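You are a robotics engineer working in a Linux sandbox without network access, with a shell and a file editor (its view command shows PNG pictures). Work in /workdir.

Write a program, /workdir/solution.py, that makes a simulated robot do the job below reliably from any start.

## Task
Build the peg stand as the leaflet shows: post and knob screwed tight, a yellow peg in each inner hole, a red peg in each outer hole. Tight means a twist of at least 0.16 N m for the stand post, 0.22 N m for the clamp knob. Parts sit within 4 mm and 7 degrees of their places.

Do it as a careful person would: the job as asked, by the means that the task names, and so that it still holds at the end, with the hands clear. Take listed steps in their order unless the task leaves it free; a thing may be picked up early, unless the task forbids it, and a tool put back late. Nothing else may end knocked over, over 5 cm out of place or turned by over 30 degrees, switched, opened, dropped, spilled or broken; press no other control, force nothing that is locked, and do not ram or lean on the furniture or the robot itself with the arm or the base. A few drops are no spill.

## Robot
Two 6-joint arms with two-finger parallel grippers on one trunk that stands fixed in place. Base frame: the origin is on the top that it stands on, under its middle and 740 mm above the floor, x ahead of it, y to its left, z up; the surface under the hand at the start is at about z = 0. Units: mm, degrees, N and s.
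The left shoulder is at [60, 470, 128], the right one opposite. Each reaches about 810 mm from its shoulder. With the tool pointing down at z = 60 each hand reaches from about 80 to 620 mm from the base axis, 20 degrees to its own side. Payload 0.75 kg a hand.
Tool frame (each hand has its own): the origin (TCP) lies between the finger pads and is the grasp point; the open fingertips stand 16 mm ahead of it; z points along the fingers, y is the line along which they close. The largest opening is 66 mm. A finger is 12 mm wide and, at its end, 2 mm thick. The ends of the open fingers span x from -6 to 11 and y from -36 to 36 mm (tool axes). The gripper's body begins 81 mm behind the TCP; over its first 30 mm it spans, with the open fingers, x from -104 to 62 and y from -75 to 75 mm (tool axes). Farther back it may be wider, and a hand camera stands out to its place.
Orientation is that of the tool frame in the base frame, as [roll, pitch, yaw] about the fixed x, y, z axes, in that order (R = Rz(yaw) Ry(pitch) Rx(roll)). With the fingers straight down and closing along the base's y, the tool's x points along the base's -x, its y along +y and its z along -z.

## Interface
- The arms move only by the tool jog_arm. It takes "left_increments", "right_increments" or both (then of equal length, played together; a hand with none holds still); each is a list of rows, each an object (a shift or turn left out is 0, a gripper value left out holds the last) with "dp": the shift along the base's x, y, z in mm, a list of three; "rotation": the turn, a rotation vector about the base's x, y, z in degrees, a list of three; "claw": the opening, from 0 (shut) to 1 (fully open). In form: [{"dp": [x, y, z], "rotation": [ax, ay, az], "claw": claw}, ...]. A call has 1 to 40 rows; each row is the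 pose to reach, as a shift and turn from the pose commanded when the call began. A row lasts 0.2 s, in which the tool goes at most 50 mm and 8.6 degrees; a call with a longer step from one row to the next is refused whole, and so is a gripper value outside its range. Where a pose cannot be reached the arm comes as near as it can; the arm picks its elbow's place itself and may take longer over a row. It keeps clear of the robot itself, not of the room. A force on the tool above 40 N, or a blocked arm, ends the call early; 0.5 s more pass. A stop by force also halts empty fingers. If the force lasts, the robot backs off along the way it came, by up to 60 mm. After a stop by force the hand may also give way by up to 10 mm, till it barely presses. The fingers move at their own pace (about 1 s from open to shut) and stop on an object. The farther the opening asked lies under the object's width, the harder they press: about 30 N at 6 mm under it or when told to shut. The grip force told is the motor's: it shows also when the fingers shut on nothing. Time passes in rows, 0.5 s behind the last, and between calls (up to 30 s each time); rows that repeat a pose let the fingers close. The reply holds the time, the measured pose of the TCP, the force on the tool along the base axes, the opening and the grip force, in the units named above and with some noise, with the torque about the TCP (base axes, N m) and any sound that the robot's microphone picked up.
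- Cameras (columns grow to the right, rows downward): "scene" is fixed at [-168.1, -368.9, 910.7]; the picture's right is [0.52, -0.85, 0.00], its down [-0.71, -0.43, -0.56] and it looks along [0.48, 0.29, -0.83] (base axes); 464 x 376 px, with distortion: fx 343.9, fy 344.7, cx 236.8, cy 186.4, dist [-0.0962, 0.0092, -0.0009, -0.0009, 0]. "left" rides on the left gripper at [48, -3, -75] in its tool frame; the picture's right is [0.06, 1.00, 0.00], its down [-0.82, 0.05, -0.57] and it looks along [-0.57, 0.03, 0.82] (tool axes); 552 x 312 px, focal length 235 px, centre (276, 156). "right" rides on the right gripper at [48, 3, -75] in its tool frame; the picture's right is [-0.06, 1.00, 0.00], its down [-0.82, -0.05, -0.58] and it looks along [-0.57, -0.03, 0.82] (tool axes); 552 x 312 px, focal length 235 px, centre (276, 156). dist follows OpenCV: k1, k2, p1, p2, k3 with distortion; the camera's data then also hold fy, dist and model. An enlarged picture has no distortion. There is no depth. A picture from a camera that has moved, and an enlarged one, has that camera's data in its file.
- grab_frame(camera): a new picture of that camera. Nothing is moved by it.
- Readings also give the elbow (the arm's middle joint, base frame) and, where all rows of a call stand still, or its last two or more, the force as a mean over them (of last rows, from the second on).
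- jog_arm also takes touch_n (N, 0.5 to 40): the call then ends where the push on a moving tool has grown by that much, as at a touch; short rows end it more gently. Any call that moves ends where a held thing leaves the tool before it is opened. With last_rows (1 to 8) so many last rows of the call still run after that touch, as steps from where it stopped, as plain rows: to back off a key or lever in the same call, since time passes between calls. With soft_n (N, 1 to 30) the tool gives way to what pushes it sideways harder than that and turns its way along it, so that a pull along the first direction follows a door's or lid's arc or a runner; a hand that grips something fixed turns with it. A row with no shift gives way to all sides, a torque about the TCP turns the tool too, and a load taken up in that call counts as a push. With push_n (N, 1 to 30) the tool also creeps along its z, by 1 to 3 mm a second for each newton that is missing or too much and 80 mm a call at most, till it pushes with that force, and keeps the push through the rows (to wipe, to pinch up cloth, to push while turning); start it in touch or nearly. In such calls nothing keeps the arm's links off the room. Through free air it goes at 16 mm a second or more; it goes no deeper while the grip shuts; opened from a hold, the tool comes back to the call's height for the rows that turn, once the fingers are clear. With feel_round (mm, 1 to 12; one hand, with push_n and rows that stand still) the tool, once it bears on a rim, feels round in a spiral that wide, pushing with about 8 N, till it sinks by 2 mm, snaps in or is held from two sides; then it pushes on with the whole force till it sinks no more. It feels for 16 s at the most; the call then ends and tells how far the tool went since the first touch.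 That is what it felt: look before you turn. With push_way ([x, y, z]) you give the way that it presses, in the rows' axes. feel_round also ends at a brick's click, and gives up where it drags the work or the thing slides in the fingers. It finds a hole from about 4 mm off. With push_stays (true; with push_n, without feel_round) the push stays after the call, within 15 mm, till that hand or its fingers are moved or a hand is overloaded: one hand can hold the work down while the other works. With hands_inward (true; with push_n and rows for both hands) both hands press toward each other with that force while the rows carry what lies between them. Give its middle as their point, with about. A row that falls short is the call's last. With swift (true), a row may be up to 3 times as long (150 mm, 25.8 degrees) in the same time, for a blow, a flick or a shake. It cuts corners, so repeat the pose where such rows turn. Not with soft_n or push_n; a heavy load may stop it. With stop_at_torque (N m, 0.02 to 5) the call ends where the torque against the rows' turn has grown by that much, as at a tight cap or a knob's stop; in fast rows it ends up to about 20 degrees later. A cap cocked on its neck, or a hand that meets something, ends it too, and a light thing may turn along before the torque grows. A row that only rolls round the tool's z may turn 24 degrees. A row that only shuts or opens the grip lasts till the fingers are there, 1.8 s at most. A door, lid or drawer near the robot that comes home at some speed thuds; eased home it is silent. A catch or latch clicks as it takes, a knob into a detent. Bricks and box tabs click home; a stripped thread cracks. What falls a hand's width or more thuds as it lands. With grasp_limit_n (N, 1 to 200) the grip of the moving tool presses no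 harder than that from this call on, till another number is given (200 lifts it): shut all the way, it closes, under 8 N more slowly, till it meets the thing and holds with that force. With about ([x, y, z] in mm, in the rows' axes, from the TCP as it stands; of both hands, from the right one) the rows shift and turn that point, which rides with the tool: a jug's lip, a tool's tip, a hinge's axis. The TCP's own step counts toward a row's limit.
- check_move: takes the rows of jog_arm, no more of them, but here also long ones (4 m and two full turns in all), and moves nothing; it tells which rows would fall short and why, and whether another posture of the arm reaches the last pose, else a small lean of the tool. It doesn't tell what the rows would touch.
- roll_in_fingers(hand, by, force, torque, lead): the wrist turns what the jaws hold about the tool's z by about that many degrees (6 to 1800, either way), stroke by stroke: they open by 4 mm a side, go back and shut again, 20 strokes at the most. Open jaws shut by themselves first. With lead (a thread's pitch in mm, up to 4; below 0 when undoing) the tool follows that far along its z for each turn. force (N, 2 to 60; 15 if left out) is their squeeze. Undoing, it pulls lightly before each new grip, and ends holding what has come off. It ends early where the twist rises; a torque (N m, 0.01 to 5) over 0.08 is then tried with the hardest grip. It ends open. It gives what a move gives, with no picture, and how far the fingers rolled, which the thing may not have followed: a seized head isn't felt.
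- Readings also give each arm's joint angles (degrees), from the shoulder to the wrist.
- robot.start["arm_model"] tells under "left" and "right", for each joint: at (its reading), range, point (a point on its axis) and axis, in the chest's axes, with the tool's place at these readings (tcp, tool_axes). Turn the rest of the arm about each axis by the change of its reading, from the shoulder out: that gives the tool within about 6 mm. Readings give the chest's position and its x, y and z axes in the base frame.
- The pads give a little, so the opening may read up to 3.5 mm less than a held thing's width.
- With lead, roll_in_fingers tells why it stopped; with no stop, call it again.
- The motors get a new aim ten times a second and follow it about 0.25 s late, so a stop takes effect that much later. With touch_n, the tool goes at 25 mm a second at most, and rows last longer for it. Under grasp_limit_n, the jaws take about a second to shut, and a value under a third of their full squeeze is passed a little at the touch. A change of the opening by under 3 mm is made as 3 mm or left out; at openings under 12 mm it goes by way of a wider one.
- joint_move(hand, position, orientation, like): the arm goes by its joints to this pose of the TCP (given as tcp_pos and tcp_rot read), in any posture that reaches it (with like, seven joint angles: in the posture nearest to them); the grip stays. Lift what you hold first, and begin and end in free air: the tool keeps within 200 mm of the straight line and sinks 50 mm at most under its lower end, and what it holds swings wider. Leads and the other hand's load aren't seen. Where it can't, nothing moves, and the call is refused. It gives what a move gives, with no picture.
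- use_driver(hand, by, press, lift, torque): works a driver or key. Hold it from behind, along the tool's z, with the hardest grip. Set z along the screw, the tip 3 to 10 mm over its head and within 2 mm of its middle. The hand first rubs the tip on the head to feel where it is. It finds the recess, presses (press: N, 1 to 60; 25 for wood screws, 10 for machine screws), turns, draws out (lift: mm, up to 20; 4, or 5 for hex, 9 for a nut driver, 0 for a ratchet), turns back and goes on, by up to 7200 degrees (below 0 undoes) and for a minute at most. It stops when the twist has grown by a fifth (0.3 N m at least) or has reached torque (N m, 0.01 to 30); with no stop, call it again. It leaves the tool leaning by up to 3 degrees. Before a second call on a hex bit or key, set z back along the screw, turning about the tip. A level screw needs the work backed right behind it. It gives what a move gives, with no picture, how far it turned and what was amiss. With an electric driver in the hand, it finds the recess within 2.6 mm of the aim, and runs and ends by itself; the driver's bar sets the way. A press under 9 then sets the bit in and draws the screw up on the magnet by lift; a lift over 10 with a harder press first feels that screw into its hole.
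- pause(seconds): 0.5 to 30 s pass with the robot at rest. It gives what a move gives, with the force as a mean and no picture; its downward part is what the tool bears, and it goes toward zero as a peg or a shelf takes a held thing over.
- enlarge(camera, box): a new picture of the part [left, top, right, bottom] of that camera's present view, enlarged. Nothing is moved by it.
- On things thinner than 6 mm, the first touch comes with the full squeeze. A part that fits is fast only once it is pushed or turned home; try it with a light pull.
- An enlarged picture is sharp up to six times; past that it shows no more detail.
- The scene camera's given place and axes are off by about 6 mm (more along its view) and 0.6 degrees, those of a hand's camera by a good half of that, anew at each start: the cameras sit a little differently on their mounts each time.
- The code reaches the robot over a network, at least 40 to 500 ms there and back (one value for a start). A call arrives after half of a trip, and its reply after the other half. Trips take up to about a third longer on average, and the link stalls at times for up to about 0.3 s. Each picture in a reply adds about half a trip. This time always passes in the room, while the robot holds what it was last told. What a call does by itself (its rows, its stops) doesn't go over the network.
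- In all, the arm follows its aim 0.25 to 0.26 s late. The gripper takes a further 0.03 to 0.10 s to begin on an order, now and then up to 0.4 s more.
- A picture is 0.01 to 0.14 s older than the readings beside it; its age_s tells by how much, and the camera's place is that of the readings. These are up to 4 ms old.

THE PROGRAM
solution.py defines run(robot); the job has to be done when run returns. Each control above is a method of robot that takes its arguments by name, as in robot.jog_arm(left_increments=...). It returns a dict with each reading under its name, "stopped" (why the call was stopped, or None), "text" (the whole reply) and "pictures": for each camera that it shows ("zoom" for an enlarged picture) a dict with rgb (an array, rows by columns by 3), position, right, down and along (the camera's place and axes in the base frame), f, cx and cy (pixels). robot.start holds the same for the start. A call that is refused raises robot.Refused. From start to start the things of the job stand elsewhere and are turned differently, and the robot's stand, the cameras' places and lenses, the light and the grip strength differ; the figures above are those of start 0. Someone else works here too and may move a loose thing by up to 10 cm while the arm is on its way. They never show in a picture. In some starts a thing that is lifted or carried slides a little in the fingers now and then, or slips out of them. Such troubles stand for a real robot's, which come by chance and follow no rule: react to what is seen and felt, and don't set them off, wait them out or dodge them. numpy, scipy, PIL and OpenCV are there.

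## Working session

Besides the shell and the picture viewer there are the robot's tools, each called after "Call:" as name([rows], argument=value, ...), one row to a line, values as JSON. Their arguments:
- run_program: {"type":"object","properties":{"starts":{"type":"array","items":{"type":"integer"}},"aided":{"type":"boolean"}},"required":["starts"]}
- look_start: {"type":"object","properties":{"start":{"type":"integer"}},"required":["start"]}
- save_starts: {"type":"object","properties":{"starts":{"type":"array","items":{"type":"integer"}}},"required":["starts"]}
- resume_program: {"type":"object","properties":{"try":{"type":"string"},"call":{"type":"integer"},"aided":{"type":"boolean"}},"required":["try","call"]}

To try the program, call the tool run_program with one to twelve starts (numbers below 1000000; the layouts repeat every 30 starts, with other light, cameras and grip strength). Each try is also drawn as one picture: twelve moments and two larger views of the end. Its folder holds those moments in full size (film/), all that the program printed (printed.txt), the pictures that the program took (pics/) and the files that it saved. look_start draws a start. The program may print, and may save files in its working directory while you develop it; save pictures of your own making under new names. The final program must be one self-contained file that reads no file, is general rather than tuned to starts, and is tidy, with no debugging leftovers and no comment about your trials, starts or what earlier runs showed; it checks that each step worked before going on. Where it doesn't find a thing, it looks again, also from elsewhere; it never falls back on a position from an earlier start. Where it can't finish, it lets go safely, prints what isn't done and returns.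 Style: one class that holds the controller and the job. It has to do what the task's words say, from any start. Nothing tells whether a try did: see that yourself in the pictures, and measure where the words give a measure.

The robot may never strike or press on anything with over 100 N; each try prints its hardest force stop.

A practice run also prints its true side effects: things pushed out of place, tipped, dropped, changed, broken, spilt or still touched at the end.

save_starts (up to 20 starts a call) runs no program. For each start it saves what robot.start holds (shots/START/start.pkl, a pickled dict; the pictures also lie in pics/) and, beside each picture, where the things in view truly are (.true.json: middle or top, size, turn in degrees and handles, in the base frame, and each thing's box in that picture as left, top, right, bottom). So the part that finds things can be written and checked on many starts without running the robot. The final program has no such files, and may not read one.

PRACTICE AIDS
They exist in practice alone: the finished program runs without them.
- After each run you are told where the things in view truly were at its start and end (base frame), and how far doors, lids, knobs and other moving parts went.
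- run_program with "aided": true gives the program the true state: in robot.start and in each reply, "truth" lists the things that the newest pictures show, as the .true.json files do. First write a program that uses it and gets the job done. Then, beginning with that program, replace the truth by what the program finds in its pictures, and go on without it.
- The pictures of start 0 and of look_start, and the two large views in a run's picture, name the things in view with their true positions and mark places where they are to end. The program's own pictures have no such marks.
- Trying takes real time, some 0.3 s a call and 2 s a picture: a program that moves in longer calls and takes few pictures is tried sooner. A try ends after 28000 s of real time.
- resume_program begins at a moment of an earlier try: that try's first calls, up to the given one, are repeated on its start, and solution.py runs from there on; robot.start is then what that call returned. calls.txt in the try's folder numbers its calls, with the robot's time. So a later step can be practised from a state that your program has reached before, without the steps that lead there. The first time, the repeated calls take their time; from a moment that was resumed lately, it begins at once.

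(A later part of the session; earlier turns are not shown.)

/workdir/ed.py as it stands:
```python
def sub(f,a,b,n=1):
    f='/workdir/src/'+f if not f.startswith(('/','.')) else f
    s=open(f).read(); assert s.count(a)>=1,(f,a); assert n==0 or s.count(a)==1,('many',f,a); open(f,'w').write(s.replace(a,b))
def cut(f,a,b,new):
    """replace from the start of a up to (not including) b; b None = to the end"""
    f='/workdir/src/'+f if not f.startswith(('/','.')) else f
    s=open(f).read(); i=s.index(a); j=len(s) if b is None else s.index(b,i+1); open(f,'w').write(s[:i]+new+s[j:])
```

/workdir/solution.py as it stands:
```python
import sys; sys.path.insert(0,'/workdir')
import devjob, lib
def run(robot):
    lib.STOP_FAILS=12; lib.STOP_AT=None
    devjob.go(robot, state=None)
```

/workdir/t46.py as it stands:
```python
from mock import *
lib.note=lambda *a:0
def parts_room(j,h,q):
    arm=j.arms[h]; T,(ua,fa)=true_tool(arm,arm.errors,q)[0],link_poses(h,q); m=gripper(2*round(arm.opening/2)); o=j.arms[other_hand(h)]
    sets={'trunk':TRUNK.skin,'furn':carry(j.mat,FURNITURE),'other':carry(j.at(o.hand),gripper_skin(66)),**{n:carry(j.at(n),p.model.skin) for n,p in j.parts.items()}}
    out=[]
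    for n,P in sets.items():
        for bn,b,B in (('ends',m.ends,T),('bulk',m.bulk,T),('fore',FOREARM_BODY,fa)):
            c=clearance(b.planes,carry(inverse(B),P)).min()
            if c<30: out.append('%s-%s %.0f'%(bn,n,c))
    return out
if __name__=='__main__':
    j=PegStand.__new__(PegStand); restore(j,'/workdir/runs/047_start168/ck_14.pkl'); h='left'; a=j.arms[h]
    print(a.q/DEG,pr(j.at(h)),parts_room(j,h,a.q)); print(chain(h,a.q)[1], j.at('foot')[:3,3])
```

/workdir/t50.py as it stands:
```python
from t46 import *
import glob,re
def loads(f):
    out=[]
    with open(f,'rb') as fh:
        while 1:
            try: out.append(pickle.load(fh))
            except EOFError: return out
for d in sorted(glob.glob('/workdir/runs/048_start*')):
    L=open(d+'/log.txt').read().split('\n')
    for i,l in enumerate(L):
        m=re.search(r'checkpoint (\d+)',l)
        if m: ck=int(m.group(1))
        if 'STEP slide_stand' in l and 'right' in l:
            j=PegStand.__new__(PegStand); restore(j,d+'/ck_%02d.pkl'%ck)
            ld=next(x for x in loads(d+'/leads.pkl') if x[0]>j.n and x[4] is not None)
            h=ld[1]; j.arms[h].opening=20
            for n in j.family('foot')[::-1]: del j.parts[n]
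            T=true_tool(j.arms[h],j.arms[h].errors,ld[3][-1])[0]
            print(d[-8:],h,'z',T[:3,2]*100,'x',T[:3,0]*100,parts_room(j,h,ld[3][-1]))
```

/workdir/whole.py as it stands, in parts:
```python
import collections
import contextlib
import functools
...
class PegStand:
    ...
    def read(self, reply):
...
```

```bash
cd /workdir && export OMP_NUM_THREADS=1 && cat t49.py | head -30; sed -i "s/runs\/04\[[0-9-]*\]_start/runs\/049_start/; s/runs\/048_start/runs\/049_start/" t49.py t50.py; grep -n glob t49.py t50.py; timeout 300 python t49.py 2>&1 | cut -c1-220 | tail -40
```

```text
from t46 import *
import glob,re
for d in sorted(glob.glob('/workdir/runs/0[34]*_start*')):
    if not os.path.exists(d+'/log.txt') or int(d.split('/')[-1][:3])<39: continue
    L=open(d+'/log.txt').read().split('\n')
    for i,l in enumerate(L):
        m=re.search(r'checkpoint (\d+)',l)
        if m: ck=int(m.group(1))
        if 'STEP slide_stand' in l and 'right' in l:
            f=d+'/ck_%02d.pkl'%(ck+1)
            if not os.path.exists(f): continue
            j0=PegStand.__new__(PegStand); restore(j0,d+'/ck_%02d.pkl'%ck)
            j=PegStand.__new__(PegStand); restore(j,f)
            h=min(HANDS,key=lambda h:norm(j.at(h)[:3,3]-j.at('foot')[:3,3]))
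            k=next(k for k in range(i+1,len(L)) if 'checkpoint' in L[k])
            g=next((x for x in L[i:k] if 'push' in x),'')
            print(d[-12:],h,(j.arms[h].q/DEG).round().astype(int)[[0,4]],'mat',(j.mat-j0.mat)[:2,3].round(),re.sub(r' +',' ',g[g.find('glide')+7:-5]))
t49.py:2:import glob,re
t49.py:3:for d in sorted(glob.glob('/workdir/runs/0[34]*_start*')):
t50.py:2:import glob,re
t50.py:9:for d in sorted(glob.glob('/workdir/runs/049_start*')):
047_start164 left [-83 -36] mat [ -2. -10.]  [ -8.3 -151.9 2. ] err [ 9.5 10. -8.2] [1.4 0.1 0.9] F [ 0. 15.4 -4. ]
047_start168 left [-88  98] mat [ 0. -6.]  [ -19.3 -141.5 2. ] err [ 7.9 7. -2.2] [0.2 0.2 1.8] F [-0.3 22.2 -4.4]
047_start169 left [-44  82] mat [ 0. -9.]  [ 3.9 -103.7 2. ] err [ 5.6 8.3 -3.2] [0.9 0.1 0. ] F [-6.9 17.2 -2.1]
047_start170 left [-44  76] mat [  0. -10.]  [ -18. -108. 2.] err [ 6.8 7. -5.7] [ 1.1 -0. 0.9] F [-5.4 16. -2.9]
047_start174 left [-83 -31] mat [ -2. -10.]  [ -13.4 -136.1 2. ] err [12.2 10.5 -8.3] [1.1 0.5 1.6] F [ 2.1 12.4 -4.4]
047_start175 left [-89 -43] mat [ -2. -10.]  [ -24.3 -101.9 2. ] err [16.5 12.9 -4.8] [ 0.8 -0.1 2.5] F [ 3.4 15.5 -1.8]
047_start178 right [ 82 -39] mat [ 2. -6.]  [ 39.3 -104.6 2. ] err [-16.6 9.2 -2. ] [-0.1 0.2 2.1] F [-4.9 13.5 -8.3]
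047_start179 left [-85  71] mat [  3. -14.]  [ 40.9 -148.6 2. ] err [ 3.8 7.2 -6.5] [1.2 0. 1.1] F [-5. 19.8 -3.8]
048_start180 right [38 62] mat [  1. -10.]  [ 11.4 -114.5 2. ] err [-9.2 6.6 -1.4] [ 0. -0.3 1.6] F [ 3.3 16. -8.2]
048_start181 right [39 55] mat [-2. -8.]  [ -15.7 -127.3 2. ] err [-2.3 5.3 -2. ] [ 0.6 -0.4 0.2] F [ 6.9 15. -11.7]
048_start183 right [46 49] mat [-2. -8.]  [-17.3 -97.6 2. ] err [-3.6 2.1 -2.3] [-0. 0. -0.1] F [ 4.9 15. -9.7]
048_start184 right [37 76] mat [-2. -6.]  [ -12.4 -122.2 2. ] err [-2.4 4.7 -1.4] [ 0.4 0.3 -0.4] F [ 6.9 15.4 -8.6]
048_start185 right [43 92] mat [-1. -9.]  [ -1. -92.4 2. ] err [-4.6 6.5 -2.1] [-0. -0.1 0.2] F [ 5. 16.2 -7.7]
048_start186 left [-38  90] mat [ 1. -6.]  [ 19.8 -72.7 2. ] err [ 0.2 5.1 -3.6] [ 1. 0.3 -0.1] F [-9.6 14.9 -3. ]
048_start187 right [40 67] mat [-2. -7.]  [ -9.4 -116.8 2. ] err [-3.6 5.9 -2.1] [ 0.7 -0.5 0.1] F [ 6.1 15.2 -9.3]
048_start191 right [39 62] mat [  0. -12.]  [ 10.7 -112.3 2. ] err [-11. 6.7 -1.9] [ 0.1 -0. 1.5] F [ 2.4 14.4 -8. ]
048_start193 right [44 52] mat [ -0. -30.]  [ 6.6 -110.8 2. ] err [-6.5 6.6 -2.1] [-0. -0.1 0.9] F [ 6.5 21.9 -11.7]
048_start195 right [35 65] mat [ -7. -23.]  [ -6. -161.3 2. ] err [-9.8 10.2 -1.9] [ 0.4 -0.3 1.3] F [ 6.5 20.7 -8.6]
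048_start196 left [-43  79] mat [-1. -7.]  [ -28.5 -113.8 2. ] err [ 9.3 8.1 -5.2] [1.3 0.2 0.9] F [-4.2 14.1 -3.4]
048_start196 left [-43  79] mat [-0. -0.]  [ -4.1 -13.6 2. ] err [ 4. 5.8 -2.3] [0.6 0.3 0.3] F [-7.5 19.1 -1. ]
048_start197 right [43 62] mat [-15.   3.]  [ -24.8 -104.9 2. ] err [-0. 6.3 -1.7] [ 0.6 -0.5 -0.3] F [10.1 23.3 -9.4]
049_start185 left [-47  76] mat [-0. -1.]  [ -2.6 -93.5 2. ] err [ 4.7 6.5 -2.5] [0.8 0.2 0.3] F [-7. 20. 0.9]
049_start197 left [-43  77] mat [-1. -8.]  [ -28.2 -105.9 2. ] err [10.7 9.5 -5. ] [ 1.3 -0. 1.1] F [-3.7 15.2 -0.9]
049_start213 left [-52  46] mat [ -1. -11.]  [ -24.9 -103.2 2. ] err [14.2 8.7 -6.3] [0.9 0.3 2. ] F [-1.2 15.4 -0.8]
049_start213 left [-48  73] mat [ 0. -2.]  [ -0.5 -18.6 2. ] err [ 1.8 6.3 -2.4] [ 1.3 0.1 -0.2] F [-5.7 18.7 0.6]
049_start215 left [-45  77] mat [ 1. -9.]  [ -3.8 -87.3 2. ] err [ 5.7 5. -3.9] [ 1. -0. 0.5] F [-6.1 17.1 -2.2]
049_start217 left [-43  77] mat [-0. -2.]  [ -22.6 -121.8 2. ] err [ 8.3 6.9 -2.5] [0.5 0.2 1.3] F [-6. 19.9 -0.4]
049_start222 left [-58 -27] mat [ 1. -6.]  [ 3.7 -119.1 2. ] err [ 4.2 9.2 -7.6] [1.3 0.6 1.2] F [-3.7 16.9 -2.6]
049_start222 left [-61 -27] mat [ 0. -2.]  [ -1.9 -25.8 2. ] err [ 5.9 5.9 -4. ] [0.8 0.3 0.7] F [-3.9 18.4 0.8]
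049_start223 left [-48  52] mat [ 0. -2.]  [ 5.1 -113.1 2. ] err [ 3.5 6.6 -4.3] [0.9 0.6 0.9] F [-6.4 17.9 -0.9]
049_start225 left [-56 -35] mat [  0. -10.]  [ -3. -160.6 2. ] err [ 9.2 9.4 -9.5] [1.4 0.7 1.4] F [-2. 12.7 -4.5]
049_start225 left [-43  74] mat [ 1. -3.]  [ 12.8 -32.8 2. ] err [-3.3 2.6 -3.3] [ 0.6 0.3 -1.1] F [-11.9 17.5 -2.4]
049_start227 left [-45 -48] mat [ -1. -11.]  [ -28.9 -106.2 2. ] err [10.9 6.5 -6.1] [0.8 0.4 2.1] F [-1.4 12.3 -3.5]
049_start227 left [-48 -46] mat [ 0. -2.]  [ -7.5 -24.3 2. ] err [ 6.4 6.6 -2.8] [1.3 0.5 1.1] F [-2.9 18.8 2.4]
049_start229 left [-51 -40] mat [ 2. -9.]  [ 7.3 -100.5 2. ] err [ 7.3 6.5 -7.1] [1. 0.4 1.3] F [-4.6 13.2 -4.6]
049_start229 left [-50 -41] mat [ 0. -1.]  [ -2.1 -21.1 2. ] err [ 4.5 6.1 -2.7] [0.7 0.4 0.4] F [-4.7 17.5 -0.7]
049_start232 left [-45  61] mat [  2. -11.]  [ 19.3 -172.7 2. ] err [ 4.7 5.6 -5.5] [0.8 0.4 1.1] F [-9.2 18.3 -3.1]
049_start232 left [-48  60] mat [ 0. -1.]  [-10.9 -13.9 2. ] err [11.2 9.9 -2.1] [ 0.9 -0. 1. ] F [-4.7 20.7 3.2]
049_start236 left [-51 -37] mat [  2. -12.]  [ -1.4 -130.7 2. ] err [ 3.9 5.5 -6.7] [1. 0.9 0.9] F [-5.3 16.2 -0.6]
049_start236 left [-51 -37] mat [ 1. -2.]  [ 4.8 -17.9 2. ] err [ 0. 3.6 -3. ] [ 0.7 -0. 0.1] F [-6.3 17.2 2.5]
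```

```bash
cd /workdir && python - <<'E'
from ed import *
sub('a_geo.py','import collections\nimport contextlib','''"""Builds the peg stand with two arms, in the leaflet's order: post, hub, arms, knob, yellow pegs, red pegs.

Models of the parts, the mat and the fingers are matched to the edges in the pictures. One filter holds their poses
together with the errors of the arms and cameras. Each part is put in while the other hand's camera watches, each screw
is turned until the wrist feels the twist, and a step that fails is planned anew from what is then seen.
"""
import collections
import contextlib''')
E
python -c "import lib" && cp whole.py solution.py && cp whole.py solution_050.py && head -12 solution.py && python -c "import solution" && rm -rf src_bak10 && cp -r src src_bak10
```

```text
"""Builds the peg stand with two arms, in the leaflet's order: post, hub, arms, knob, yellow pegs, red pegs.

Models of the parts, the mat and the fingers are matched to the edges in the pictures. One filter holds their poses
together with the errors of the arms and cameras. Each part is put in while the other hand's camera watches, each screw
is turned until the wrist feels the twist, and a step that fails is planned anew from what is then seen.
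"""
import collections
import contextlib
import functools
import itertools
import math
from types import SimpleNamespace as Record
```

Call:
run_program(starts=[240,241,242,243,244,245,246,247,248,249,250,251])

```text
start 240: the program ran to its end; ended at 1734 s after 871 calls; force stops 0; side effects: none; picture: runs/050_start240/film.png
truly, at the start (base frame, mm): weighted foot middle [201.0, -35.0, 28.0], turned 25.0 degrees; arm hub middle [485.0, -194.0, 25.0], turned 166.0 degrees; peg arm middle [205.0, 163.0, 10.0], turned -53.0 degrees; yellow hanging peg middle [211.0, -197.0, 46.0], turned -96.0 degrees; red hanging peg middle [200.0, -296.0, 46.0], turned -96.0 degrees; peg arm middle [311.0, 236.0, 27.0], turned -96.0 degrees; yellow hanging peg middle [270.0, -254.0, 46.0], turned -96.0 degrees; red hanging peg middle [206.0, -246.0, 46.0], turned -96.0 degrees; peg arm middle [370.0, 230.0, 27.0], turned -96.0 degrees; yellow hanging peg middle [259.0, -353.0, 46.0], turned -96.0 degrees; red hanging peg middle [276.0, -204.0, 46.0], turned -96.0 degrees; peg arm middle [431.0, 296.0, 17.0], turned 85.0 degrees; yellow hanging peg middle [194.0, -346.0, 46.0], turned -96.0 degrees; red hanging peg middle [265.0, -303.0, 46.0], turned -96.0 degrees; stand post middle [412.0, -165.0, 22.0], turned -158.0 degrees; clamp knob middle [381.0, -296.0, 18.0], turned -96.0 degrees
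truly, at the end (base frame, mm): weighted foot middle [254.0, -21.0, 28.0], turned 16.0 degrees; arm hub middle [254.0, -21.0, 251.0], turned -137.0 degrees; peg arm middle [309.0, -78.0, 252.0], turned -46.0 degrees; yellow hanging peg middle [203.0, 35.0, 243.0], turned -45.0 degrees; red hanging peg middle [343.0, -112.0, 241.0], turned 134.0 degrees; peg arm middle [198.0, -76.0, 252.0], turned -135.0 degrees; yellow hanging peg middle [307.0, -74.0, 243.0], turned 135.0 degrees; red hanging peg middle [167.0, 72.0, 241.0], turned 133.0 degrees; peg arm middle [312.0, 33.0, 251.0], turned 43.0 degrees; yellow hanging peg middle [201.0, -73.0, 244.0], turned 47.0 degrees; red hanging peg middle [164.0, -109.0, 242.0], turned -135.0 degrees; peg arm middle [200.0, 37.0, 251.0], turned 133.0 degrees; yellow hanging peg middle [310.0, 30.0, 243.0], turned 45.0 degrees; red hanging peg middle [348.0, 66.0, 241.0], turned -137.0 degrees; stand post middle [254.0, -21.0, 157.0], turned -110.0 degrees; clamp knob middle [254.0, -21.0, 278.0], turned 80.0 degrees
Trying again: the foot is not where it was.
The peg stand is built.

start 241: the program ran to its end; ended at 1730 s after 835 calls; force stops 0; side effects: none; picture: runs/050_start241/film.png
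truly, at the start (base frame, mm): weighted foot middle [199.0, -18.0, 28.0], turned -123.0 degrees; arm hub middle [455.0, -13.0, 25.0], turned -59.0 degrees; peg arm middle [273.0, 253.0, 27.0], turned -100.0 degrees; yellow hanging peg middle [208.0, -184.0, 46.0], turned -100.0 degrees; red hanging peg middle [191.0, -282.0, 46.0], turned -100.0 degrees; peg arm middle [332.0, 243.0, 27.0], turned -100.0 degrees; yellow hanging peg middle [264.0, -244.0, 46.0], turned -100.0 degrees; red hanging peg middle [199.0, -233.0, 46.0], turned -100.0 degrees; peg arm middle [391.0, 233.0, 27.0], turned -100.0 degrees; yellow hanging peg middle [247.0, -343.0, 46.0], turned -100.0 degrees; red hanging peg middle [272.0, -195.0, 46.0], turned -100.0 degrees; peg arm middle [508.0, 306.0, 14.0], turned 30.0 degrees; yellow hanging peg middle [183.0, -332.0, 46.0], turned -100.0 degrees; red hanging peg middle [255.0, -293.0, 46.0], turned -100.0 degrees; stand post middle [498.0, -140.0, 19.0], turned 92.0 degrees; clamp knob middle [372.0, -293.0, 18.0], turned -100.0 degrees
truly, at the end (base frame, mm): weighted foot middle [272.0, -33.0, 28.0], turned -123.0 degrees; arm hub middle [272.0, -33.0, 251.0], turned -61.0 degrees; peg arm middle [341.0, 6.0, 252.0], turned 30.0 degrees; yellow hanging peg middle [208.0, -72.0, 243.0], turned -149.0 degrees; red hanging peg middle [165.0, -100.0, 241.0], turned 31.0 degrees; peg arm middle [233.0, 35.0, 251.0], turned 120.0 degrees; yellow hanging peg middle [235.0, 33.0, 243.0], turned 120.0 degrees; red hanging peg middle [208.0, 77.0, 241.0], turned -59.0 degrees; peg arm middle [205.0, -74.0, 252.0], turned -148.0 degrees; yellow hanging peg middle [311.0, -97.0, 244.0], turned 120.0 degrees; red hanging peg middle [337.0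, -141.0, 242.0], turned -60.0 degrees; peg arm middle [312.0, -100.0, 252.0], turned -59.0 degrees; yellow hanging peg middle [337.0, 4.0, 243.0], turned 29.0 degrees; red hanging peg middle [383.0, 30.0, 242.0], turned -149.0 degrees; stand post middle [272.0, -33.0, 157.0], turned -146.0 degrees; clamp knob middle [272.0, -33.0, 278.0], turned 60.0 degrees
The peg stand is built.

start 242: the program ran to its end; ended at 1640 s after 870 calls; force stops 0; side effects: none; picture: runs/050_start242/film.png
truly, at the start (base frame, mm): weighted foot middle [236.0, -33.0, 28.0], turned 31.0 degrees; arm hub middle [418.0, 104.0, 25.0], turned 91.0 degrees; peg arm middle [254.0, 304.0, 20.0], turned 100.0 degrees; yellow hanging peg middle [272.0, -197.0, 46.0], turned -89.0 degrees; red hanging peg middle [274.0, -297.0, 46.0], turned -89.0 degrees; peg arm middle [315.0, 246.0, 27.0], turned -89.0 degrees; yellow hanging peg middle [338.0, -245.0, 46.0], turned -89.0 degrees; red hanging peg middle [273.0, -247.0, 46.0], turned -89.0 degrees; peg arm middle [375.0, 247.0, 27.0], turned -89.0 degrees; yellow hanging peg middle [340.0, -345.0, 46.0], turned -89.0 degrees; red hanging peg middle [337.0, -195.0, 46.0], turned -89.0 degrees; peg arm middle [461.0, 243.0, 25.0], turned -125.0 degrees; yellow hanging peg middle [275.0, -347.0, 46.0], turned -89.0 degrees; red hanging peg middle [339.0, -295.0, 46.0], turned -89.0 degrees; stand post middle [553.0, -66.0, 19.0], turned -99.0 degrees; clamp knob middle [454.0, -274.0, 18.0], turned -89.0 degrees
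truly, at the end (base frame, mm): weighted foot middle [311.0, -52.0, 28.0], turned 19.0 degrees; arm hub middle [310.0, -51.0, 251.0], turned -151.0 degrees; peg arm middle [273.0, 18.0, 251.0], turned 118.0 degrees; yellow hanging peg middle [348.0, -116.0, 243.0], turned -61.0 degrees; red hanging peg middle [374.0, -161.0, 242.0], turned -62.0 degrees; peg arm middle [349.0, -120.0, 252.0], turned -60.0 degrees; yellow hanging peg middle [247.0, -90.0, 243.0], turned -146.0 degrees; red hanging peg middle [251.0, 61.0, 241.0], turned -61.0 degrees; peg arm middle [244.0, -93.0, 252.0], turned -148.0 degrees; yellow hanging peg middle [376.0, -13.0, 243.0], turned -148.0 degrees; red hanging peg middle [203.0, -118.0, 241.0], turned -147.0 degrees; peg arm middle [378.0, -11.0, 251.0], turned 31.0 degrees; yellow hanging peg middle [275.0, 14.0, 242.0], turned -64.0 degrees; red hanging peg middle [421.0, 15.0, 242.0], turned -148.0 degrees; stand post middle [311.0, -52.0, 157.0], turned 86.0 degrees; clamp knob middle [311.0, -52.0, 278.0], turned -179.0 degrees
The peg stand is built.

start 243: the program ran to its end; ended at 1576 s after 780 calls; force stops 0; side effects: none; picture: runs/050_start243/film.png
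truly, at the start (base frame, mm): weighted foot middle [197.0, -5.0, 28.0], turned 35.0 degrees; arm hub middle [393.0, -97.0, 25.0], turned 71.0 degrees; peg arm middle [250.0, 288.0, 27.0], turned -80.0 degrees; yellow hanging peg middle [164.0, -161.0, 46.0], turned -104.0 degrees; red hanging peg middle [141.0, -258.0, 46.0], turned -104.0 degrees; peg arm middle [316.0, 257.0, 27.0], turned -104.0 degrees; yellow hanging peg middle [216.0, -225.0, 46.0], turned -104.0 degrees; red hanging peg middle [153.0, -209.0, 46.0], turned -104.0 degrees; peg arm middle [374.0, 243.0, 27.0], turned -104.0 degrees; yellow hanging peg middle [192.0, -322.0, 46.0], turned -104.0 degrees; red hanging peg middle [227.0, -176.0, 46.0], turned -104.0 degrees; peg arm middle [477.0, 322.0, 11.0], turned 91.0 degrees; yellow hanging peg middle [129.0, -307.0, 46.0], turned -104.0 degrees; red hanging peg middle [204.0, -273.0, 46.0], turned -104.0 degrees; stand post middle [455.0, -132.0, 20.0], turned 93.0 degrees; clamp knob middle [268.0, -271.0, 18.0], turned -88.0 degrees
truly, at the end (base frame, mm): weighted foot middle [230.0, -17.0, 28.0], turned 34.0 degrees; arm hub middle [230.0, -18.0, 251.0], turned 34.0 degrees; peg arm middle [167.0, -65.0, 251.0], turned -143.0 degrees; yellow hanging peg middle [272.0, -80.0, 244.0], turned -57.0 degrees; red hanging peg middle [301.0, -123.0, 241.0], turned 122.0 degrees; peg arm middle [185.0, 47.0, 251.0], turned 125.0 degrees; yellow hanging peg middle [187.0, 43.0, 243.0], turned -54.0 degrees; red hanging peg middle [335.0, 53.0, 241.0], turned -145.0 degrees; peg arm middle [274.0, -83.0, 251.0], turned -56.0 degrees; yellow hanging peg middle [292.0, 24.0, 243.0], turned 35.0 degrees; red hanging peg middle [157.0,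 86.0, 241.0], turned -57.0 degrees; peg arm middle [295.0, 26.0, 252.0], turned 34.0 degrees; yellow hanging peg middle [169.0, -62.0, 243.0], turned 36.0 degrees; red hanging peg middle [128.0, -94.0, 241.0], turned -143.0 degrees; stand post middle [230.0, -17.0, 157.0], turned -8.0 degrees; clamp knob middle [230.0, -17.0, 278.0], turned 150.0 degrees
Trying again: the arm 3 is not where it was.
The peg stand is built.

start 244: the program ran to its end; ended at 1363 s after 776 calls; force stops 0; side effects: none; picture: runs/050_start244/film.png
truly, at the start (base frame, mm): weighted foot middle [250.0, 10.0, 28.0], turned -13.0 degrees; arm hub middle [385.0, -78.0, 25.0], turned -171.0 degrees; peg arm middle [206.0, 201.0, 21.0], turned -163.0 degrees; yellow hanging peg middle [200.0, -200.0, 46.0], turned -99.0 degrees; red hanging peg middle [183.0, -299.0, 46.0], turned -99.0 degrees; peg arm middle [249.0, 310.0, 11.0], turned -154.0 degrees; yellow hanging peg middle [256.0, -260.0, 46.0], turned -99.0 degrees; red hanging peg middle [192.0, -250.0, 46.0], turned -99.0 degrees; peg arm middle [381.0, 217.0, 27.0], turned -99.0 degrees; yellow hanging peg middle [239.0, -359.0, 46.0], turned -99.0 degrees; red hanging peg middle [264.0, -211.0, 46.0], turned -99.0 degrees; peg arm middle [494.0, 261.0, 25.0], turned -155.0 degrees; yellow hanging peg middle [175.0, -348.0, 46.0], turned -99.0 degrees; red hanging peg middle [248.0, -310.0, 46.0], turned -99.0 degrees; stand post middle [320.0, -213.0, 22.0], turned -179.0 degrees; clamp knob middle [364.0, -309.0, 18.0], turned -99.0 degrees
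truly, at the end (base frame, mm): weighted foot middle [258.0, -31.0, 28.0], turned -19.0 degrees; arm hub middle [258.0, -31.0, 251.0], turned -146.0 degrees; peg arm middle [323.0, 13.0, 251.0], turned 34.0 degrees; yellow hanging peg middle [218.0, 33.0, 243.0], turned -56.0 degrees; red hanging peg middle [190.0, 76.0, 241.0], turned 123.0 degrees; peg arm middle [303.0, -95.0, 252.0], turned -55.0 degrees; yellow hanging peg middle [301.0, -93.0, 243.0], turned -54.0 degrees; red hanging peg middle [157.0, -107.0, 241.0], turned -140.0 degrees; peg arm middle [195.0, -78.0, 252.0], turned -143.0 degrees; yellow hanging peg middle [321.0, 12.0, 243.0], turned 36.0 degrees; red hanging peg middle [330.0, -135.0, 241.0], turned -55.0 degrees; peg arm middle [216.0, 35.0, 251.0], turned 122.0 degrees; yellow hanging peg middle [199.0, -75.0, 243.0], turned 37.0 degrees; red hanging peg middle [365.0, 41.0, 242.0], turned -143.0 degrees; stand post middle [258.0, -31.0, 157.0], turned -45.0 degrees; clamp knob middle [258.0, -31.0, 278.0], turned 63.0 degrees
The peg stand is built.

start 245: the program ran to its end; ended at 1583 s after 953 calls; force stops 0; side effects: none; picture: runs/050_start245/film.png
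truly, at the start (base frame, mm): weighted foot middle [276.0, 23.0, 28.0], turned 44.0 degrees; arm hub middle [468.0, 104.0, 25.0], turned -177.0 degrees; peg arm middle [231.0, 179.0, 15.0], turned -7.0 degrees; yellow hanging peg middle [180.0, -150.0, 46.0], turned -94.0 degrees; red hanging peg middle [172.0, -249.0, 46.0], turned -94.0 degrees; peg arm middle [187.0, 269.0, 22.0], turned 26.0 degrees; yellow hanging peg middle [241.0, -204.0, 46.0], turned -94.0 degrees; red hanging peg middle [176.0, -199.0, 46.0], turned -94.0 degrees; peg arm middle [304.0, 378.0, 15.0], turned 175.0 degrees; yellow hanging peg middle [234.0, -304.0, 46.0], turned -94.0 degrees; red hanging peg middle [244.0, -154.0, 46.0], turned -94.0 degrees; peg arm middle [422.0, 319.0, 22.0], turned -117.0 degrees; yellow hanging peg middle [169.0, -299.0, 46.0], turned -94.0 degrees; red hanging peg middle [237.0, -254.0, 46.0], turned -94.0 degrees; stand post middle [434.0, -86.0, 21.0], turned -90.0 degrees; clamp knob middle [353.0, -242.0, 18.0], turned -94.0 degrees
truly, at the end (base frame, mm): weighted foot middle [218.0, -15.0, 28.0], turned 51.0 degrees; arm hub middle [218.0, -15.0, 251.0], turned 28.0 degrees; peg arm middle [178.0, 53.0, 251.0], turned 121.0 degrees; yellow hanging peg middle [151.0, -51.0, 242.0], turned -151.0 degrees; red hanging peg middle [280.0, -125.0, 241.0], turned 120.0 degrees; peg arm middle [287.0, 22.0, 252.0], turned 28.0 degrees; yellow hanging peg middle [254.0, -80.0, 243.0], turned -61.0 degrees; red hanging peg middle [152.0, 94.0, 242.0], turned -60.0 degrees; peg arm middle [256.0, -84.0, 252.0], turned -60.0 degrees; yellow hanging peg middle [180.0, 50.0, 244.0], turned -62.0 degrees; red hanging peg middle [105.0, -75.0, 241.0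], turned 27.0 degrees; peg arm middle [148.0, -52.0, 251.0], turned -152.0 degrees; yellow hanging peg middle [284.0, 20.0, 243.0], turned 28.0 degrees; red hanging peg middle [330.0, 45.0, 241.0], turned -151.0 degrees; stand post middle [218.0, -15.0, 157.0], turned -117.0 degrees; clamp knob middle [218.0, -15.0, 278.0], turned 60.0 degrees
The peg stand is built.

start 246: the program ran to its end; ended at 1696 s after 845 calls; force stops 0; side effects: none; picture: runs/050_start246/film.png
truly, at the start (base frame, mm): weighted foot middle [243.0, 96.0, 28.0], turned -155.0 degrees; arm hub middle [526.0, 120.0, 25.0], turned 95.0 degrees; peg arm middle [203.0, 272.0, 22.0], turned 34.0 degrees; yellow hanging peg middle [272.0, -91.0, 46.0], turned -85.0 degrees; red hanging peg middle [280.0, -190.0, 46.0], turned -85.0 degrees; peg arm middle [282.0, 354.0, 27.0], turned -85.0 degrees; yellow hanging peg middle [341.0, -135.0, 46.0], turned -85.0 degrees; red hanging peg middle [276.0, -140.0, 46.0], turned -85.0 degrees; peg arm middle [342.0, 359.0, 27.0], turned -85.0 degrees; yellow hanging peg middle [350.0, -234.0, 46.0], turned -85.0 degrees; red hanging peg middle [336.0, -85.0, 46.0], turned -85.0 degrees; peg arm middle [444.0, 352.0, 25.0], turned -118.0 degrees; yellow hanging peg middle [285.0, -240.0, 46.0], turned -85.0 degrees; red hanging peg middle [345.0, -184.0, 46.0], turned -85.0 degrees; stand post middle [509.0, 35.0, 19.0], turned 83.0 degrees; clamp knob middle [410.0, -145.0, 18.0], turned -106.0 degrees
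truly, at the end (base frame, mm): weighted foot middle [270.0, 9.0, 28.0], turned -152.0 degrees; arm hub middle [270.0, 9.0, 251.0], turned -56.0 degrees; peg arm middle [204.0, -35.0, 251.0], turned -146.0 degrees; yellow hanging peg middle [311.0, -53.0, 244.0], turned -57.0 degrees; red hanging peg middle [339.0, -97.0, 241.0], turned -58.0 degrees; peg arm middle [335.0, 53.0, 252.0], turned 34.0 degrees; yellow hanging peg middle [333.0, 51.0, 243.0], turned -146.0 degrees; red hanging peg middle [165.0, -61.0, 241.0], turned -147.0 degrees; peg arm middle [227.0, 75.0, 251.0], turned 123.0 degrees; yellow hanging peg middle [229.0, 72.0, 242.0], turned -57.0 degrees; red hanging peg middle [201.0, 115.0, 241.0], turned -57.0 degrees; peg arm middle [313.0, -57.0, 252.0], turned -57.0 degrees; yellow hanging peg middle [208.0, -32.0, 242.0], turned 37.0 degrees; red hanging peg middle [377.0, 80.0, 242.0], turned -146.0 degrees; stand post middle [270.0, 9.0, 157.0], turned 119.0 degrees; clamp knob middle [270.0, 9.0, 278.0], turned 160.0 degrees
The peg stand is built.

start 247: the program ran to its end; ended at 1408 s after 856 calls; force stops 0; side effects: none; picture: runs/050_start247/film.png
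truly, at the start (base frame, mm): weighted foot middle [271.0, 61.0, 28.0], turned 42.0 degrees; arm hub middle [532.0, -161.0, 25.0], turned 110.0 degrees; peg arm middle [238.0, 334.0, 27.0], turned -91.0 degrees; yellow hanging peg middle [250.0, -141.0, 46.0], turned -90.0 degrees; red hanging peg middle [250.0, -241.0, 46.0], turned -90.0 degrees; peg arm middle [300.0, 301.0, 27.0], turned -90.0 degrees; yellow hanging peg middle [315.0, -191.0, 46.0], turned -90.0 degrees; red hanging peg middle [250.0, -191.0, 46.0], turned -90.0 degrees; peg arm middle [360.0, 301.0, 27.0], turned -90.0 degrees; yellow hanging peg middle [315.0, -291.0, 46.0], turned -90.0 degrees; red hanging peg middle [315.0, -141.0, 46.0], turned -90.0 degrees; peg arm middle [447.0, 334.0, 22.0], turned 90.0 degrees; yellow hanging peg middle [250.0, -291.0, 46.0], turned -90.0 degrees; red hanging peg middle [315.0, -241.0, 46.0], turned -90.0 degrees; stand post middle [447.0, -100.0, 22.0], turned -176.0 degrees; clamp knob middle [385.0, -229.0, 18.0], turned 123.0 degrees
truly, at the end (base frame, mm): weighted foot middle [261.0, -23.0, 28.0], turned 38.0 degrees; arm hub middle [261.0, -23.0, 251.0], turned 33.0 degrees; peg arm middle [328.0, 19.0, 252.0], turned 32.0 degrees; yellow hanging peg middle [325.0, 17.0, 243.0], turned -148.0 degrees; red hanging peg middle [158.0, -95.0, 242.0], turned -144.0 degrees; peg arm middle [197.0, -68.0, 252.0], turned -144.0 degrees; yellow hanging peg middle [200.0, -65.0, 243.0], turned -145.0 degrees; red hanging peg middle [328.0, -131.0, 242.0], turned -59.0 degrees; peg arm middle [219.0, 43.0, 252.0], turned 123.0 degrees; yellow hanging peg middle [220.0, 41.0, 244.0], turned -58.0 degrees; red hanging peg middle [192.0, 83.0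, 241.0], turned -58.0 degrees; peg arm middle [303.0, -90.0, 251.0], turned -59.0 degrees; yellow hanging peg middle [300.0, -86.0, 242.0], turned -58.0 degrees; red hanging peg middle [369.0, 45.0, 243.0], turned -147.0 degrees; stand post middle [261.0, -23.0, 157.0], turned -22.0 degrees; clamp knob middle [261.0, -23.0, 278.0], turned 18.0 degrees
Trying again: the post does not go in.
The peg stand is built.

start 248: the program ran to its end; ended at 1702 s after 824 calls; force stops 0; side effects: none; picture: runs/050_start248/film.png
truly, at the start (base frame, mm): weighted foot middle [174.0, 10.0, 28.0], turned -73.0 degrees; arm hub middle [437.0, 44.0, 25.0], turned 147.0 degrees; peg arm middle [237.0, 340.0, 26.0], turned -85.0 degrees; yellow hanging peg middle [227.0, -151.0, 46.0], turned -90.0 degrees; red hanging peg middle [227.0, -251.0, 46.0], turned -90.0 degrees; peg arm middle [337.0, 391.0, 15.0], turned 1.0 degrees; red hanging peg middle [227.0, -201.0, 46.0], turned -90.0 degrees; peg arm middle [337.0, 291.0, 27.0], turned -90.0 degrees; yellow hanging peg middle [293.0, -301.0, 46.0], turned -90.0 degrees; peg arm middle [464.0, 313.0, 15.0], turned -90.0 degrees; yellow hanging peg middle [228.0, -301.0, 46.0], turned -90.0 degrees; red hanging peg middle [292.0, -251.0, 46.0], turned -90.0 degrees; stand post middle [474.0, -88.0, 19.0], turned -122.0 degrees; clamp knob middle [407.0, -231.0, 18.0], turned -90.0 degrees; yellow t-shirt middle [325.0, 599.0, 32.0], its own corners (two of the hem, then the upper outer ends) [[320.0, 678.0, 1.0], [328.0, 606.0, 1.0], [227.0, 549.0, 1.0], [401.0, 654.0, 1.0]], the middle of its top edge [302.0, 515.0, 5.0], 20% lying open; peg stand leaflet middle [631.0, 228.0, 133.0],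 turned -90.0 degrees
truly, at the end (base frame, mm): weighted foot middle [261.0, -28.0, 28.0], turned -69.0 degrees; arm hub middle [261.0, -27.0, 251.0], turned -142.0 degrees; peg arm middle [201.0, -78.0, 252.0], turned -139.0 degrees; yellow hanging peg middle [322.0, 18.0, 245.0], turned -142.0 degrees; red hanging peg middle [180.0, 70.0, 241.0], turned 131.0 degrees; peg arm middle [311.0, -88.0, 252.0], turned -50.0 degrees; yellow hanging peg middle [214.0, 30.0, 242.0], turned -55.0 degrees; red hanging peg middle [342.0, -125.0, 242.0], turned -51.0 degrees; peg arm middle [211.0, 33.0, 251.0], turned 130.0 degrees; yellow hanging peg middle [204.0, -76.0, 242.0], turned 42.0 degrees; red hanging peg middle [165.0, -110.0, 241.0], turned -141.0 degrees; peg arm middle [324.0, 20.0, 252.0], turned 37.0 degrees; yellow hanging peg middle [309.0, -85.0, 243.0], turned 129.0 degrees; red hanging peg middle [363.0, 48.0, 241.0], turned -142.0 degrees; stand post middle [261.0, -28.0, 157.0], turned -96.0 degrees; clamp knob middle [261.0, -28.0, 278.0], turned 51.0 degrees
Trying again: the foot is not where it was.
The peg stand is built.

start 249: the program ran to its end; ended at 1778 s after 969 calls; force stops 0; side effects: none; picture: runs/050_start249/film.png
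truly, at the start (base frame, mm): weighted foot middle [306.0, -56.0, 28.0], turned -1.0 degrees; arm hub middle [525.0, -144.0, 25.0], turned 125.0 degrees; peg arm middle [259.0, 335.0, 10.0], turned -25.0 degrees; yellow hanging peg middle [235.0, -182.0, 46.0], turned -97.0 degrees; red hanging peg middle [223.0, -281.0, 46.0], turned -97.0 degrees; peg arm middle [343.0, 189.0, 25.0], turned -105.0 degrees; yellow hanging peg middle [294.0, -239.0, 46.0], turned -97.0 degrees; red hanging peg middle [229.0, -231.0, 46.0], turned -97.0 degrees; peg arm middle [548.0, 243.0, 15.0], turned -95.0 degrees; yellow hanging peg middle [282.0, -338.0, 46.0], turned -97.0 degrees; red hanging peg middle [299.0, -189.0, 46.0], turned -97.0 degrees; peg arm middle [482.0, 309.0, 25.0], turned -125.0 degrees; yellow hanging peg middle [217.0, -331.0, 46.0], turned -97.0 degrees; red hanging peg middle [288.0, -288.0, 46.0], turned -97.0 degrees; stand post middle [429.0, -144.0, 22.0], turned -166.0 degrees; clamp knob middle [404.0, -282.0, 18.0], turned -97.0 degrees
truly, at the end (base frame, mm): weighted foot middle [276.0, -47.0, 28.0], turned -6.0 degrees; arm hub middle [276.0, -47.0, 251.0], turned -149.0 degrees; peg arm middle [317.0, -113.0, 252.0], turned -58.0 degrees; yellow hanging peg middle [213.0, -87.0, 243.0], turned -146.0 degrees; red hanging peg middle [210.0, 63.0, 241.0], turned 121.0 degrees; peg arm middle [344.0, -7.0, 252.0], turned 30.0 degrees; yellow hanging peg middle [315.0, -110.0, 244.0], turned -58.0 degrees; red hanging peg middle [171.0, -117.0, 242.0], turned -143.0 degrees; peg arm middle [210.0, -90.0, 252.0], turned -146.0 degrees; yellow hanging peg middle [237.0, 19.0, 243.0], turned -61.0 degrees; red hanging peg middle [343.0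, -155.0, 242.0], turned -60.0 degrees; peg arm middle [235.0, 21.0, 251.0], turned 121.0 degrees; yellow hanging peg middle [341.0, -9.0, 243.0], turned 30.0 degrees; red hanging peg middle [386.0, 17.0, 241.0], turned -149.0 degrees; stand post middle [276.0, -47.0, 157.0], turned 119.0 degrees; clamp knob middle [276.0, -47.0, 278.0], turned 149.0 degrees
Trying again: the left hand cannot follow its path.
The peg stand is built.

start 250: the program ran to its end; ended at 1523 s after 835 calls; force stops 0; side effects: none; picture: runs/050_start250/film.png
truly, at the start (base frame, mm): weighted foot middle [219.0, 36.0, 28.0], turned -84.0 degrees; arm hub middle [473.0, -11.0, 25.0], turned 44.0 degrees; peg arm middle [217.0, 338.0, 22.0], turned -49.0 degrees; yellow hanging peg middle [219.0, -167.0, 46.0], turned -94.0 degrees; red hanging peg middle [211.0, -267.0, 46.0], turned -94.0 degrees; peg arm middle [313.0, 253.0, 27.0], turned 80.0 degrees; yellow hanging peg middle [280.0, -222.0, 46.0], turned -94.0 degrees; red hanging peg middle [215.0, -217.0, 46.0], turned -94.0 degrees; peg arm middle [362.0, 264.0, 27.0], turned -94.0 degrees; yellow hanging peg middle [272.0, -322.0, 46.0], turned -94.0 degrees; red hanging peg middle [283.0, -172.0, 46.0], turned -94.0 degrees; peg arm middle [453.0, 225.0, 26.0], turned -128.0 degrees; yellow hanging peg middle [207.0, -317.0, 46.0], turned -94.0 degrees; red hanging peg middle [276.0, -272.0, 46.0], turned -94.0 degrees; stand post middle [474.0, -102.0, 21.0], turned 107.0 degrees; clamp knob middle [411.0, -256.0, 18.0], turned 25.0 degrees
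truly, at the end (base frame, mm): weighted foot middle [268.0, -33.0, 28.0], turned -84.0 degrees; arm hub middle [268.0, -33.0, 251.0], turned 35.0 degrees; peg arm middle [206.0, -81.0, 251.0], turned -142.0 degrees; yellow hanging peg middle [226.0, 29.0, 243.0], turned -53.0 degrees; red hanging peg middle [342.0, -135.0, 242.0], turned 126.0 degrees; peg arm middle [333.0, 12.0, 252.0], turned 35.0 degrees; yellow hanging peg middle [312.0, -94.0, 243.0], turned -55.0 degrees; red hanging peg middle [196.0, 71.0, 241.0], turned -55.0 degrees; peg arm middle [223.0, 32.0, 251.0], turned 125.0 degrees; yellow hanging peg middle [208.0, -79.0, 243.0], turned -141.0 degrees; red hanging peg middle [372.0, 40.0, 242.0], turned -144.0 degrees; peg arm middle [314.0, -97.0, 252.0], turned -54.0 degrees; yellow hanging peg middle [330.0, 10.0, 244.0], turned 35.0 degrees; red hanging peg middle [168.0, -110.0, 241.0], turned -141.0 degrees; stand post middle [268.0, -33.0, 157.0], turned -125.0 degrees; clamp knob middle [268.0, -33.0, 278.0], turned 175.0 degrees
The peg stand is built.

start 251: the program ran to its end; ended at 1799 s after 922 calls; force stops 0; side effects: none; picture: runs/050_start251/film.png
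truly, at the start (base frame, mm): weighted foot middle [175.0, 26.0, 27.0], turned 110.0 degrees; arm hub middle [479.0, -3.0, 25.0], turned -28.0 degrees; peg arm middle [204.0, 228.0, 23.0], turned -53.0 degrees; yellow hanging peg middle [219.0, -195.0, 46.0], turned -94.0 degrees; red hanging peg middle [212.0, -295.0, 46.0], turned -94.0 degrees; peg arm middle [301.0, 241.0, 27.0], turned -94.0 degrees; yellow hanging peg middle [281.0, -250.0, 46.0], turned -94.0 degrees; red hanging peg middle [216.0, -245.0, 46.0], turned -94.0 degrees; peg arm middle [338.0, 166.0, 26.0], turned 88.0 degrees; yellow hanging peg middle [273.0, -350.0, 46.0], turned -94.0 degrees; red hanging peg middle [284.0, -200.0, 46.0], turned -94.0 degrees; peg arm middle [497.0, 245.0, 15.0], turned 87.0 degrees; yellow hanging peg middle [209.0, -345.0, 46.0], turned -94.0 degrees; red hanging peg middle [277.0, -300.0, 46.0], turned -94.0 degrees; stand post middle [469.0, -120.0, 21.0], turned -114.0 degrees; clamp knob middle [393.0, -288.0, 18.0], turned -94.0 degrees
truly, at the end (base frame, mm): weighted foot middle [266.0, -34.0, 28.0], turned 108.0 degrees; arm hub middle [266.0, -34.0, 251.0], turned -62.0 degrees; peg arm middle [336.0, 3.0, 251.0], turned 28.0 degrees; yellow hanging peg middle [302.0, -99.0, 243.0], turned -62.0 degrees; red hanging peg middle [202.0, 77.0, 242.0], turned 121.0 degrees; peg arm middle [227.0, 34.0, 251.0], turned 121.0 degrees; yellow hanging peg middle [229.0, 31.0, 242.0], turned -62.0 degrees; red hanging peg middle [157.0, -97.0, 241.0], turned -149.0 degrees; peg arm middle [198.0, -73.0, 251.0], turned -149.0 degrees; yellow hanging peg middle [202.0, -71.0, 243.0], turned 29.0 degrees; red hanging peg middle [327.0, -145.0, 241.0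], turned -62.0 degrees; peg arm middle [304.0, -103.0, 252.0], turned -61.0 degrees; yellow hanging peg middle [333.0, 1.0, 242.0], turned 30.0 degrees; red hanging peg middle [379.0, 27.0, 242.0], turned -152.0 degrees; stand post middle [266.0, -34.0, 157.0], turned -127.0 degrees; clamp knob middle [266.0, -34.0, 278.0], turned 65.0 degrees
The peg stand is built.
```

```bash
cd /workdir && grep -n "PEG" src/b_shape.py | head; python - <<'E'
import glob,re,collections
import numpy as np
res=collections.defaultdict(list)
for d in sorted(glob.glob('runs/04[789]_start*')):
    L=open(d+'/log.txt').read().split('\n')
    pres=collections.Counter()
    for i,l in enumerate(L):
        m=re.search(r"STEP press_home \('(\w+ \d)",l)
        if m: pres[m.group(1)]+=1
        if 'checkpoint' in l and i>2:
            a=re.search(r'(yellow|red) (\d) true \[\s*\S+\s+\S+\s+(\S+?)\s*\] tilt (\d+)',L[i-2]); b=re.search(r'tilt (\d+).*tip \[\s*\S+\s+\S+\s+(\S+?)\s*\]',L[i-1])
            if a and b:
                nxt='press' if any('STEP press_home' in x for x in L[i:i+3]) else 'ok'
                res[a.group(1),pres[a.group(1)+' '+a.group(2)],nxt,int(float(a.group(3)))].append((float(b.group(2)),int(b.group(1))))
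for k in sorted(res):
    v=np.array(res[k]); print(k,len(v),'est proud %.1f +- %.1f'%(v[:,0].mean(),v[:,0].std()),'arm tilt %.1f'%v[:,1].mean())
E
```

```text
102:PEGS = ("yellow", "red")
103:PEG_HEAD = [(6.3, 45), (8.15, 50), (8.15, 61.4), (12.5, 61.4), (12.5, 72.2), (9.2, 76)]
104:PEG_CLIP = [block(-4.5, 4.5, -6.5, 6.5, 8.5, 46), block(-4.5, 4.5, -6.5, 6.5, 0, 8.5) * ([[1, 0.54, 1], [1, 1, 1]] * 4)]
119:    "red": shape(RED, PEG_HEAD, PEG_CLIP),
120:    "yellow": shape(YELLOW, PEG_HEAD, PEG_CLIP),
('red', 0, 'ok', 241) 36 est proud -0.1 +- 0.3 arm tilt 1.8
('red', 0, 'ok', 242) 45 est proud 0.4 +- 0.4 arm tilt 1.6
('red', 0, 'ok', 243) 11 est proud 1.0 +- 0.3 arm tilt 1.5
('red', 0, 'press', 242) 2 est proud 1.6 +- 0.1 arm tilt 2.0
('red', 0, 'press', 243) 15 est proud 1.7 +- 0.3 arm tilt 1.7
('red', 0, 'press', 244) 12 est proud 2.8 +- 0.3 arm tilt 1.8
('red', 0, 'press', 245) 4 est proud 3.9 +- 0.1 arm tilt 1.8
('red', 0, 'press', 246) 1 est proud 4.7 +- 0.0 arm tilt 2.0
('red', 0, 'press', 247) 1 est proud 5.3 +- 0.0 arm tilt 2.0
('red', 0, 'press', 248) 3 est proud 6.7 +- 0.5 arm tilt 2.0
('red', 0, 'press', 249) 4 est proud 7.4 +- 0.1 arm tilt 1.2
('red', 0, 'press', 250) 2 est proud 8.8 +- 0.3 arm tilt 1.5
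('red', 0, 'press', 251) 1 est proud 9.8 +- 0.0 arm tilt 2.0
('red', 1, 'ok', 241) 39 est proud 0.0 +- 0.3 arm tilt 1.7
('red', 1, 'ok', 242) 4 est proud 1.1 +- 0.3 arm tilt 2.0
('red', 1, 'ok', 243) 1 est proud 1.7 +- 0.0 arm tilt 1.0
('red', 1, 'press', 245) 1 est proud 2.6 +- 0.0 arm tilt 2.0
('red', 2, 'ok', 241) 1 est proud -0.8 +- 0.0 arm tilt 2.0
('yellow', 0, 'ok', 46) 2 est proud -0.2 +- 0.7 arm tilt 1.5
('yellow', 0, 'ok', 243) 62 est proud 0.0 +- 0.3 arm tilt 1.5
('yellow', 0, 'ok', 244) 19 est proud 1.0 +- 0.3 arm tilt 1.3
('yellow', 0, 'press', 46) 1 est proud 5.0 +- 0.0 arm tilt 2.0
('yellow', 0, 'press', 244) 8 est proud 1.5 +- 0.1 arm tilt 1.5
('yellow', 0, 'press', 245) 29 est proud 2.0 +- 0.4 arm tilt 1.4
('yellow', 0, 'press', 246) 10 est proud 2.9 +- 0.3 arm tilt 1.7
('yellow', 0, 'press', 247) 8 est proud 4.0 +- 0.5 arm tilt 1.2
('yellow', 0, 'press', 248) 4 est proud 4.7 +- 0.2 arm tilt 1.5
('yellow', 0, 'press', 253) 1 est proud 10.3 +- 0.0 arm tilt 2.0
('yellow', 1, 'ok', 46) 1 est proud -0.1 +- 0.0 arm tilt 2.0
('yellow', 1, 'ok', 242) 19 est proud -0.1 +- 0.1 arm tilt 2.0
('yellow', 1, 'ok', 243) 38 est proud 0.0 +- 0.3 arm tilt 1.3
('yellow', 1, 'ok', 244) 1 est proud 0.9 +- 0.0 arm tilt 1.0
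('yellow', 1, 'press', 245) 2 est proud 2.3 +- 0.3 arm tilt 1.5
('yellow', 2, 'ok', 242) 1 est proud -0.1 +- 0.0 arm tilt 2.0
('yellow', 2, 'ok', 243) 1 est proud 0.0 +- 0.0 arm tilt 1.0
```

```bash
cd /workdir && ls runs/050_start248 runs/050_start248/film; ls runs/050_start248/pics | tail -4; grep -n -i "peg\b\|peg_" src/b_shape.py | head -20
```

```text
runs/050_start248:
calls.txt
film
film.png
pics
printed.txt
solution.py

runs/050_start248/film:
00_0s.png
01_68s.png
02_105s.png
03_171s.png
04_278s.png
05_394s.png
06_605s.png
07_789s.png
08_974s.png
09_1200s.png
10_1408s.png
11_1702s.png
882_zoom.json
882_zoom.png
887_zoom.json
887_zoom.png
103:PEG_HEAD = [(6.3, 45), (8.15, 50), (8.15, 61.4), (12.5, 61.4), (12.5, 72.2), (9.2, 76)]
104:PEG_CLIP = [block(-4.5, 4.5, -6.5, 6.5, 8.5, 46), block(-4.5, 4.5, -6.5, 6.5, 0, 8.5) * ([[1, 0.54, 1], [1, 1, 1]] * 4)]
119:    "red": shape(RED, PEG_HEAD, PEG_CLIP),
120:    "yellow": shape(YELLOW, PEG_HEAD, PEG_CLIP),
```

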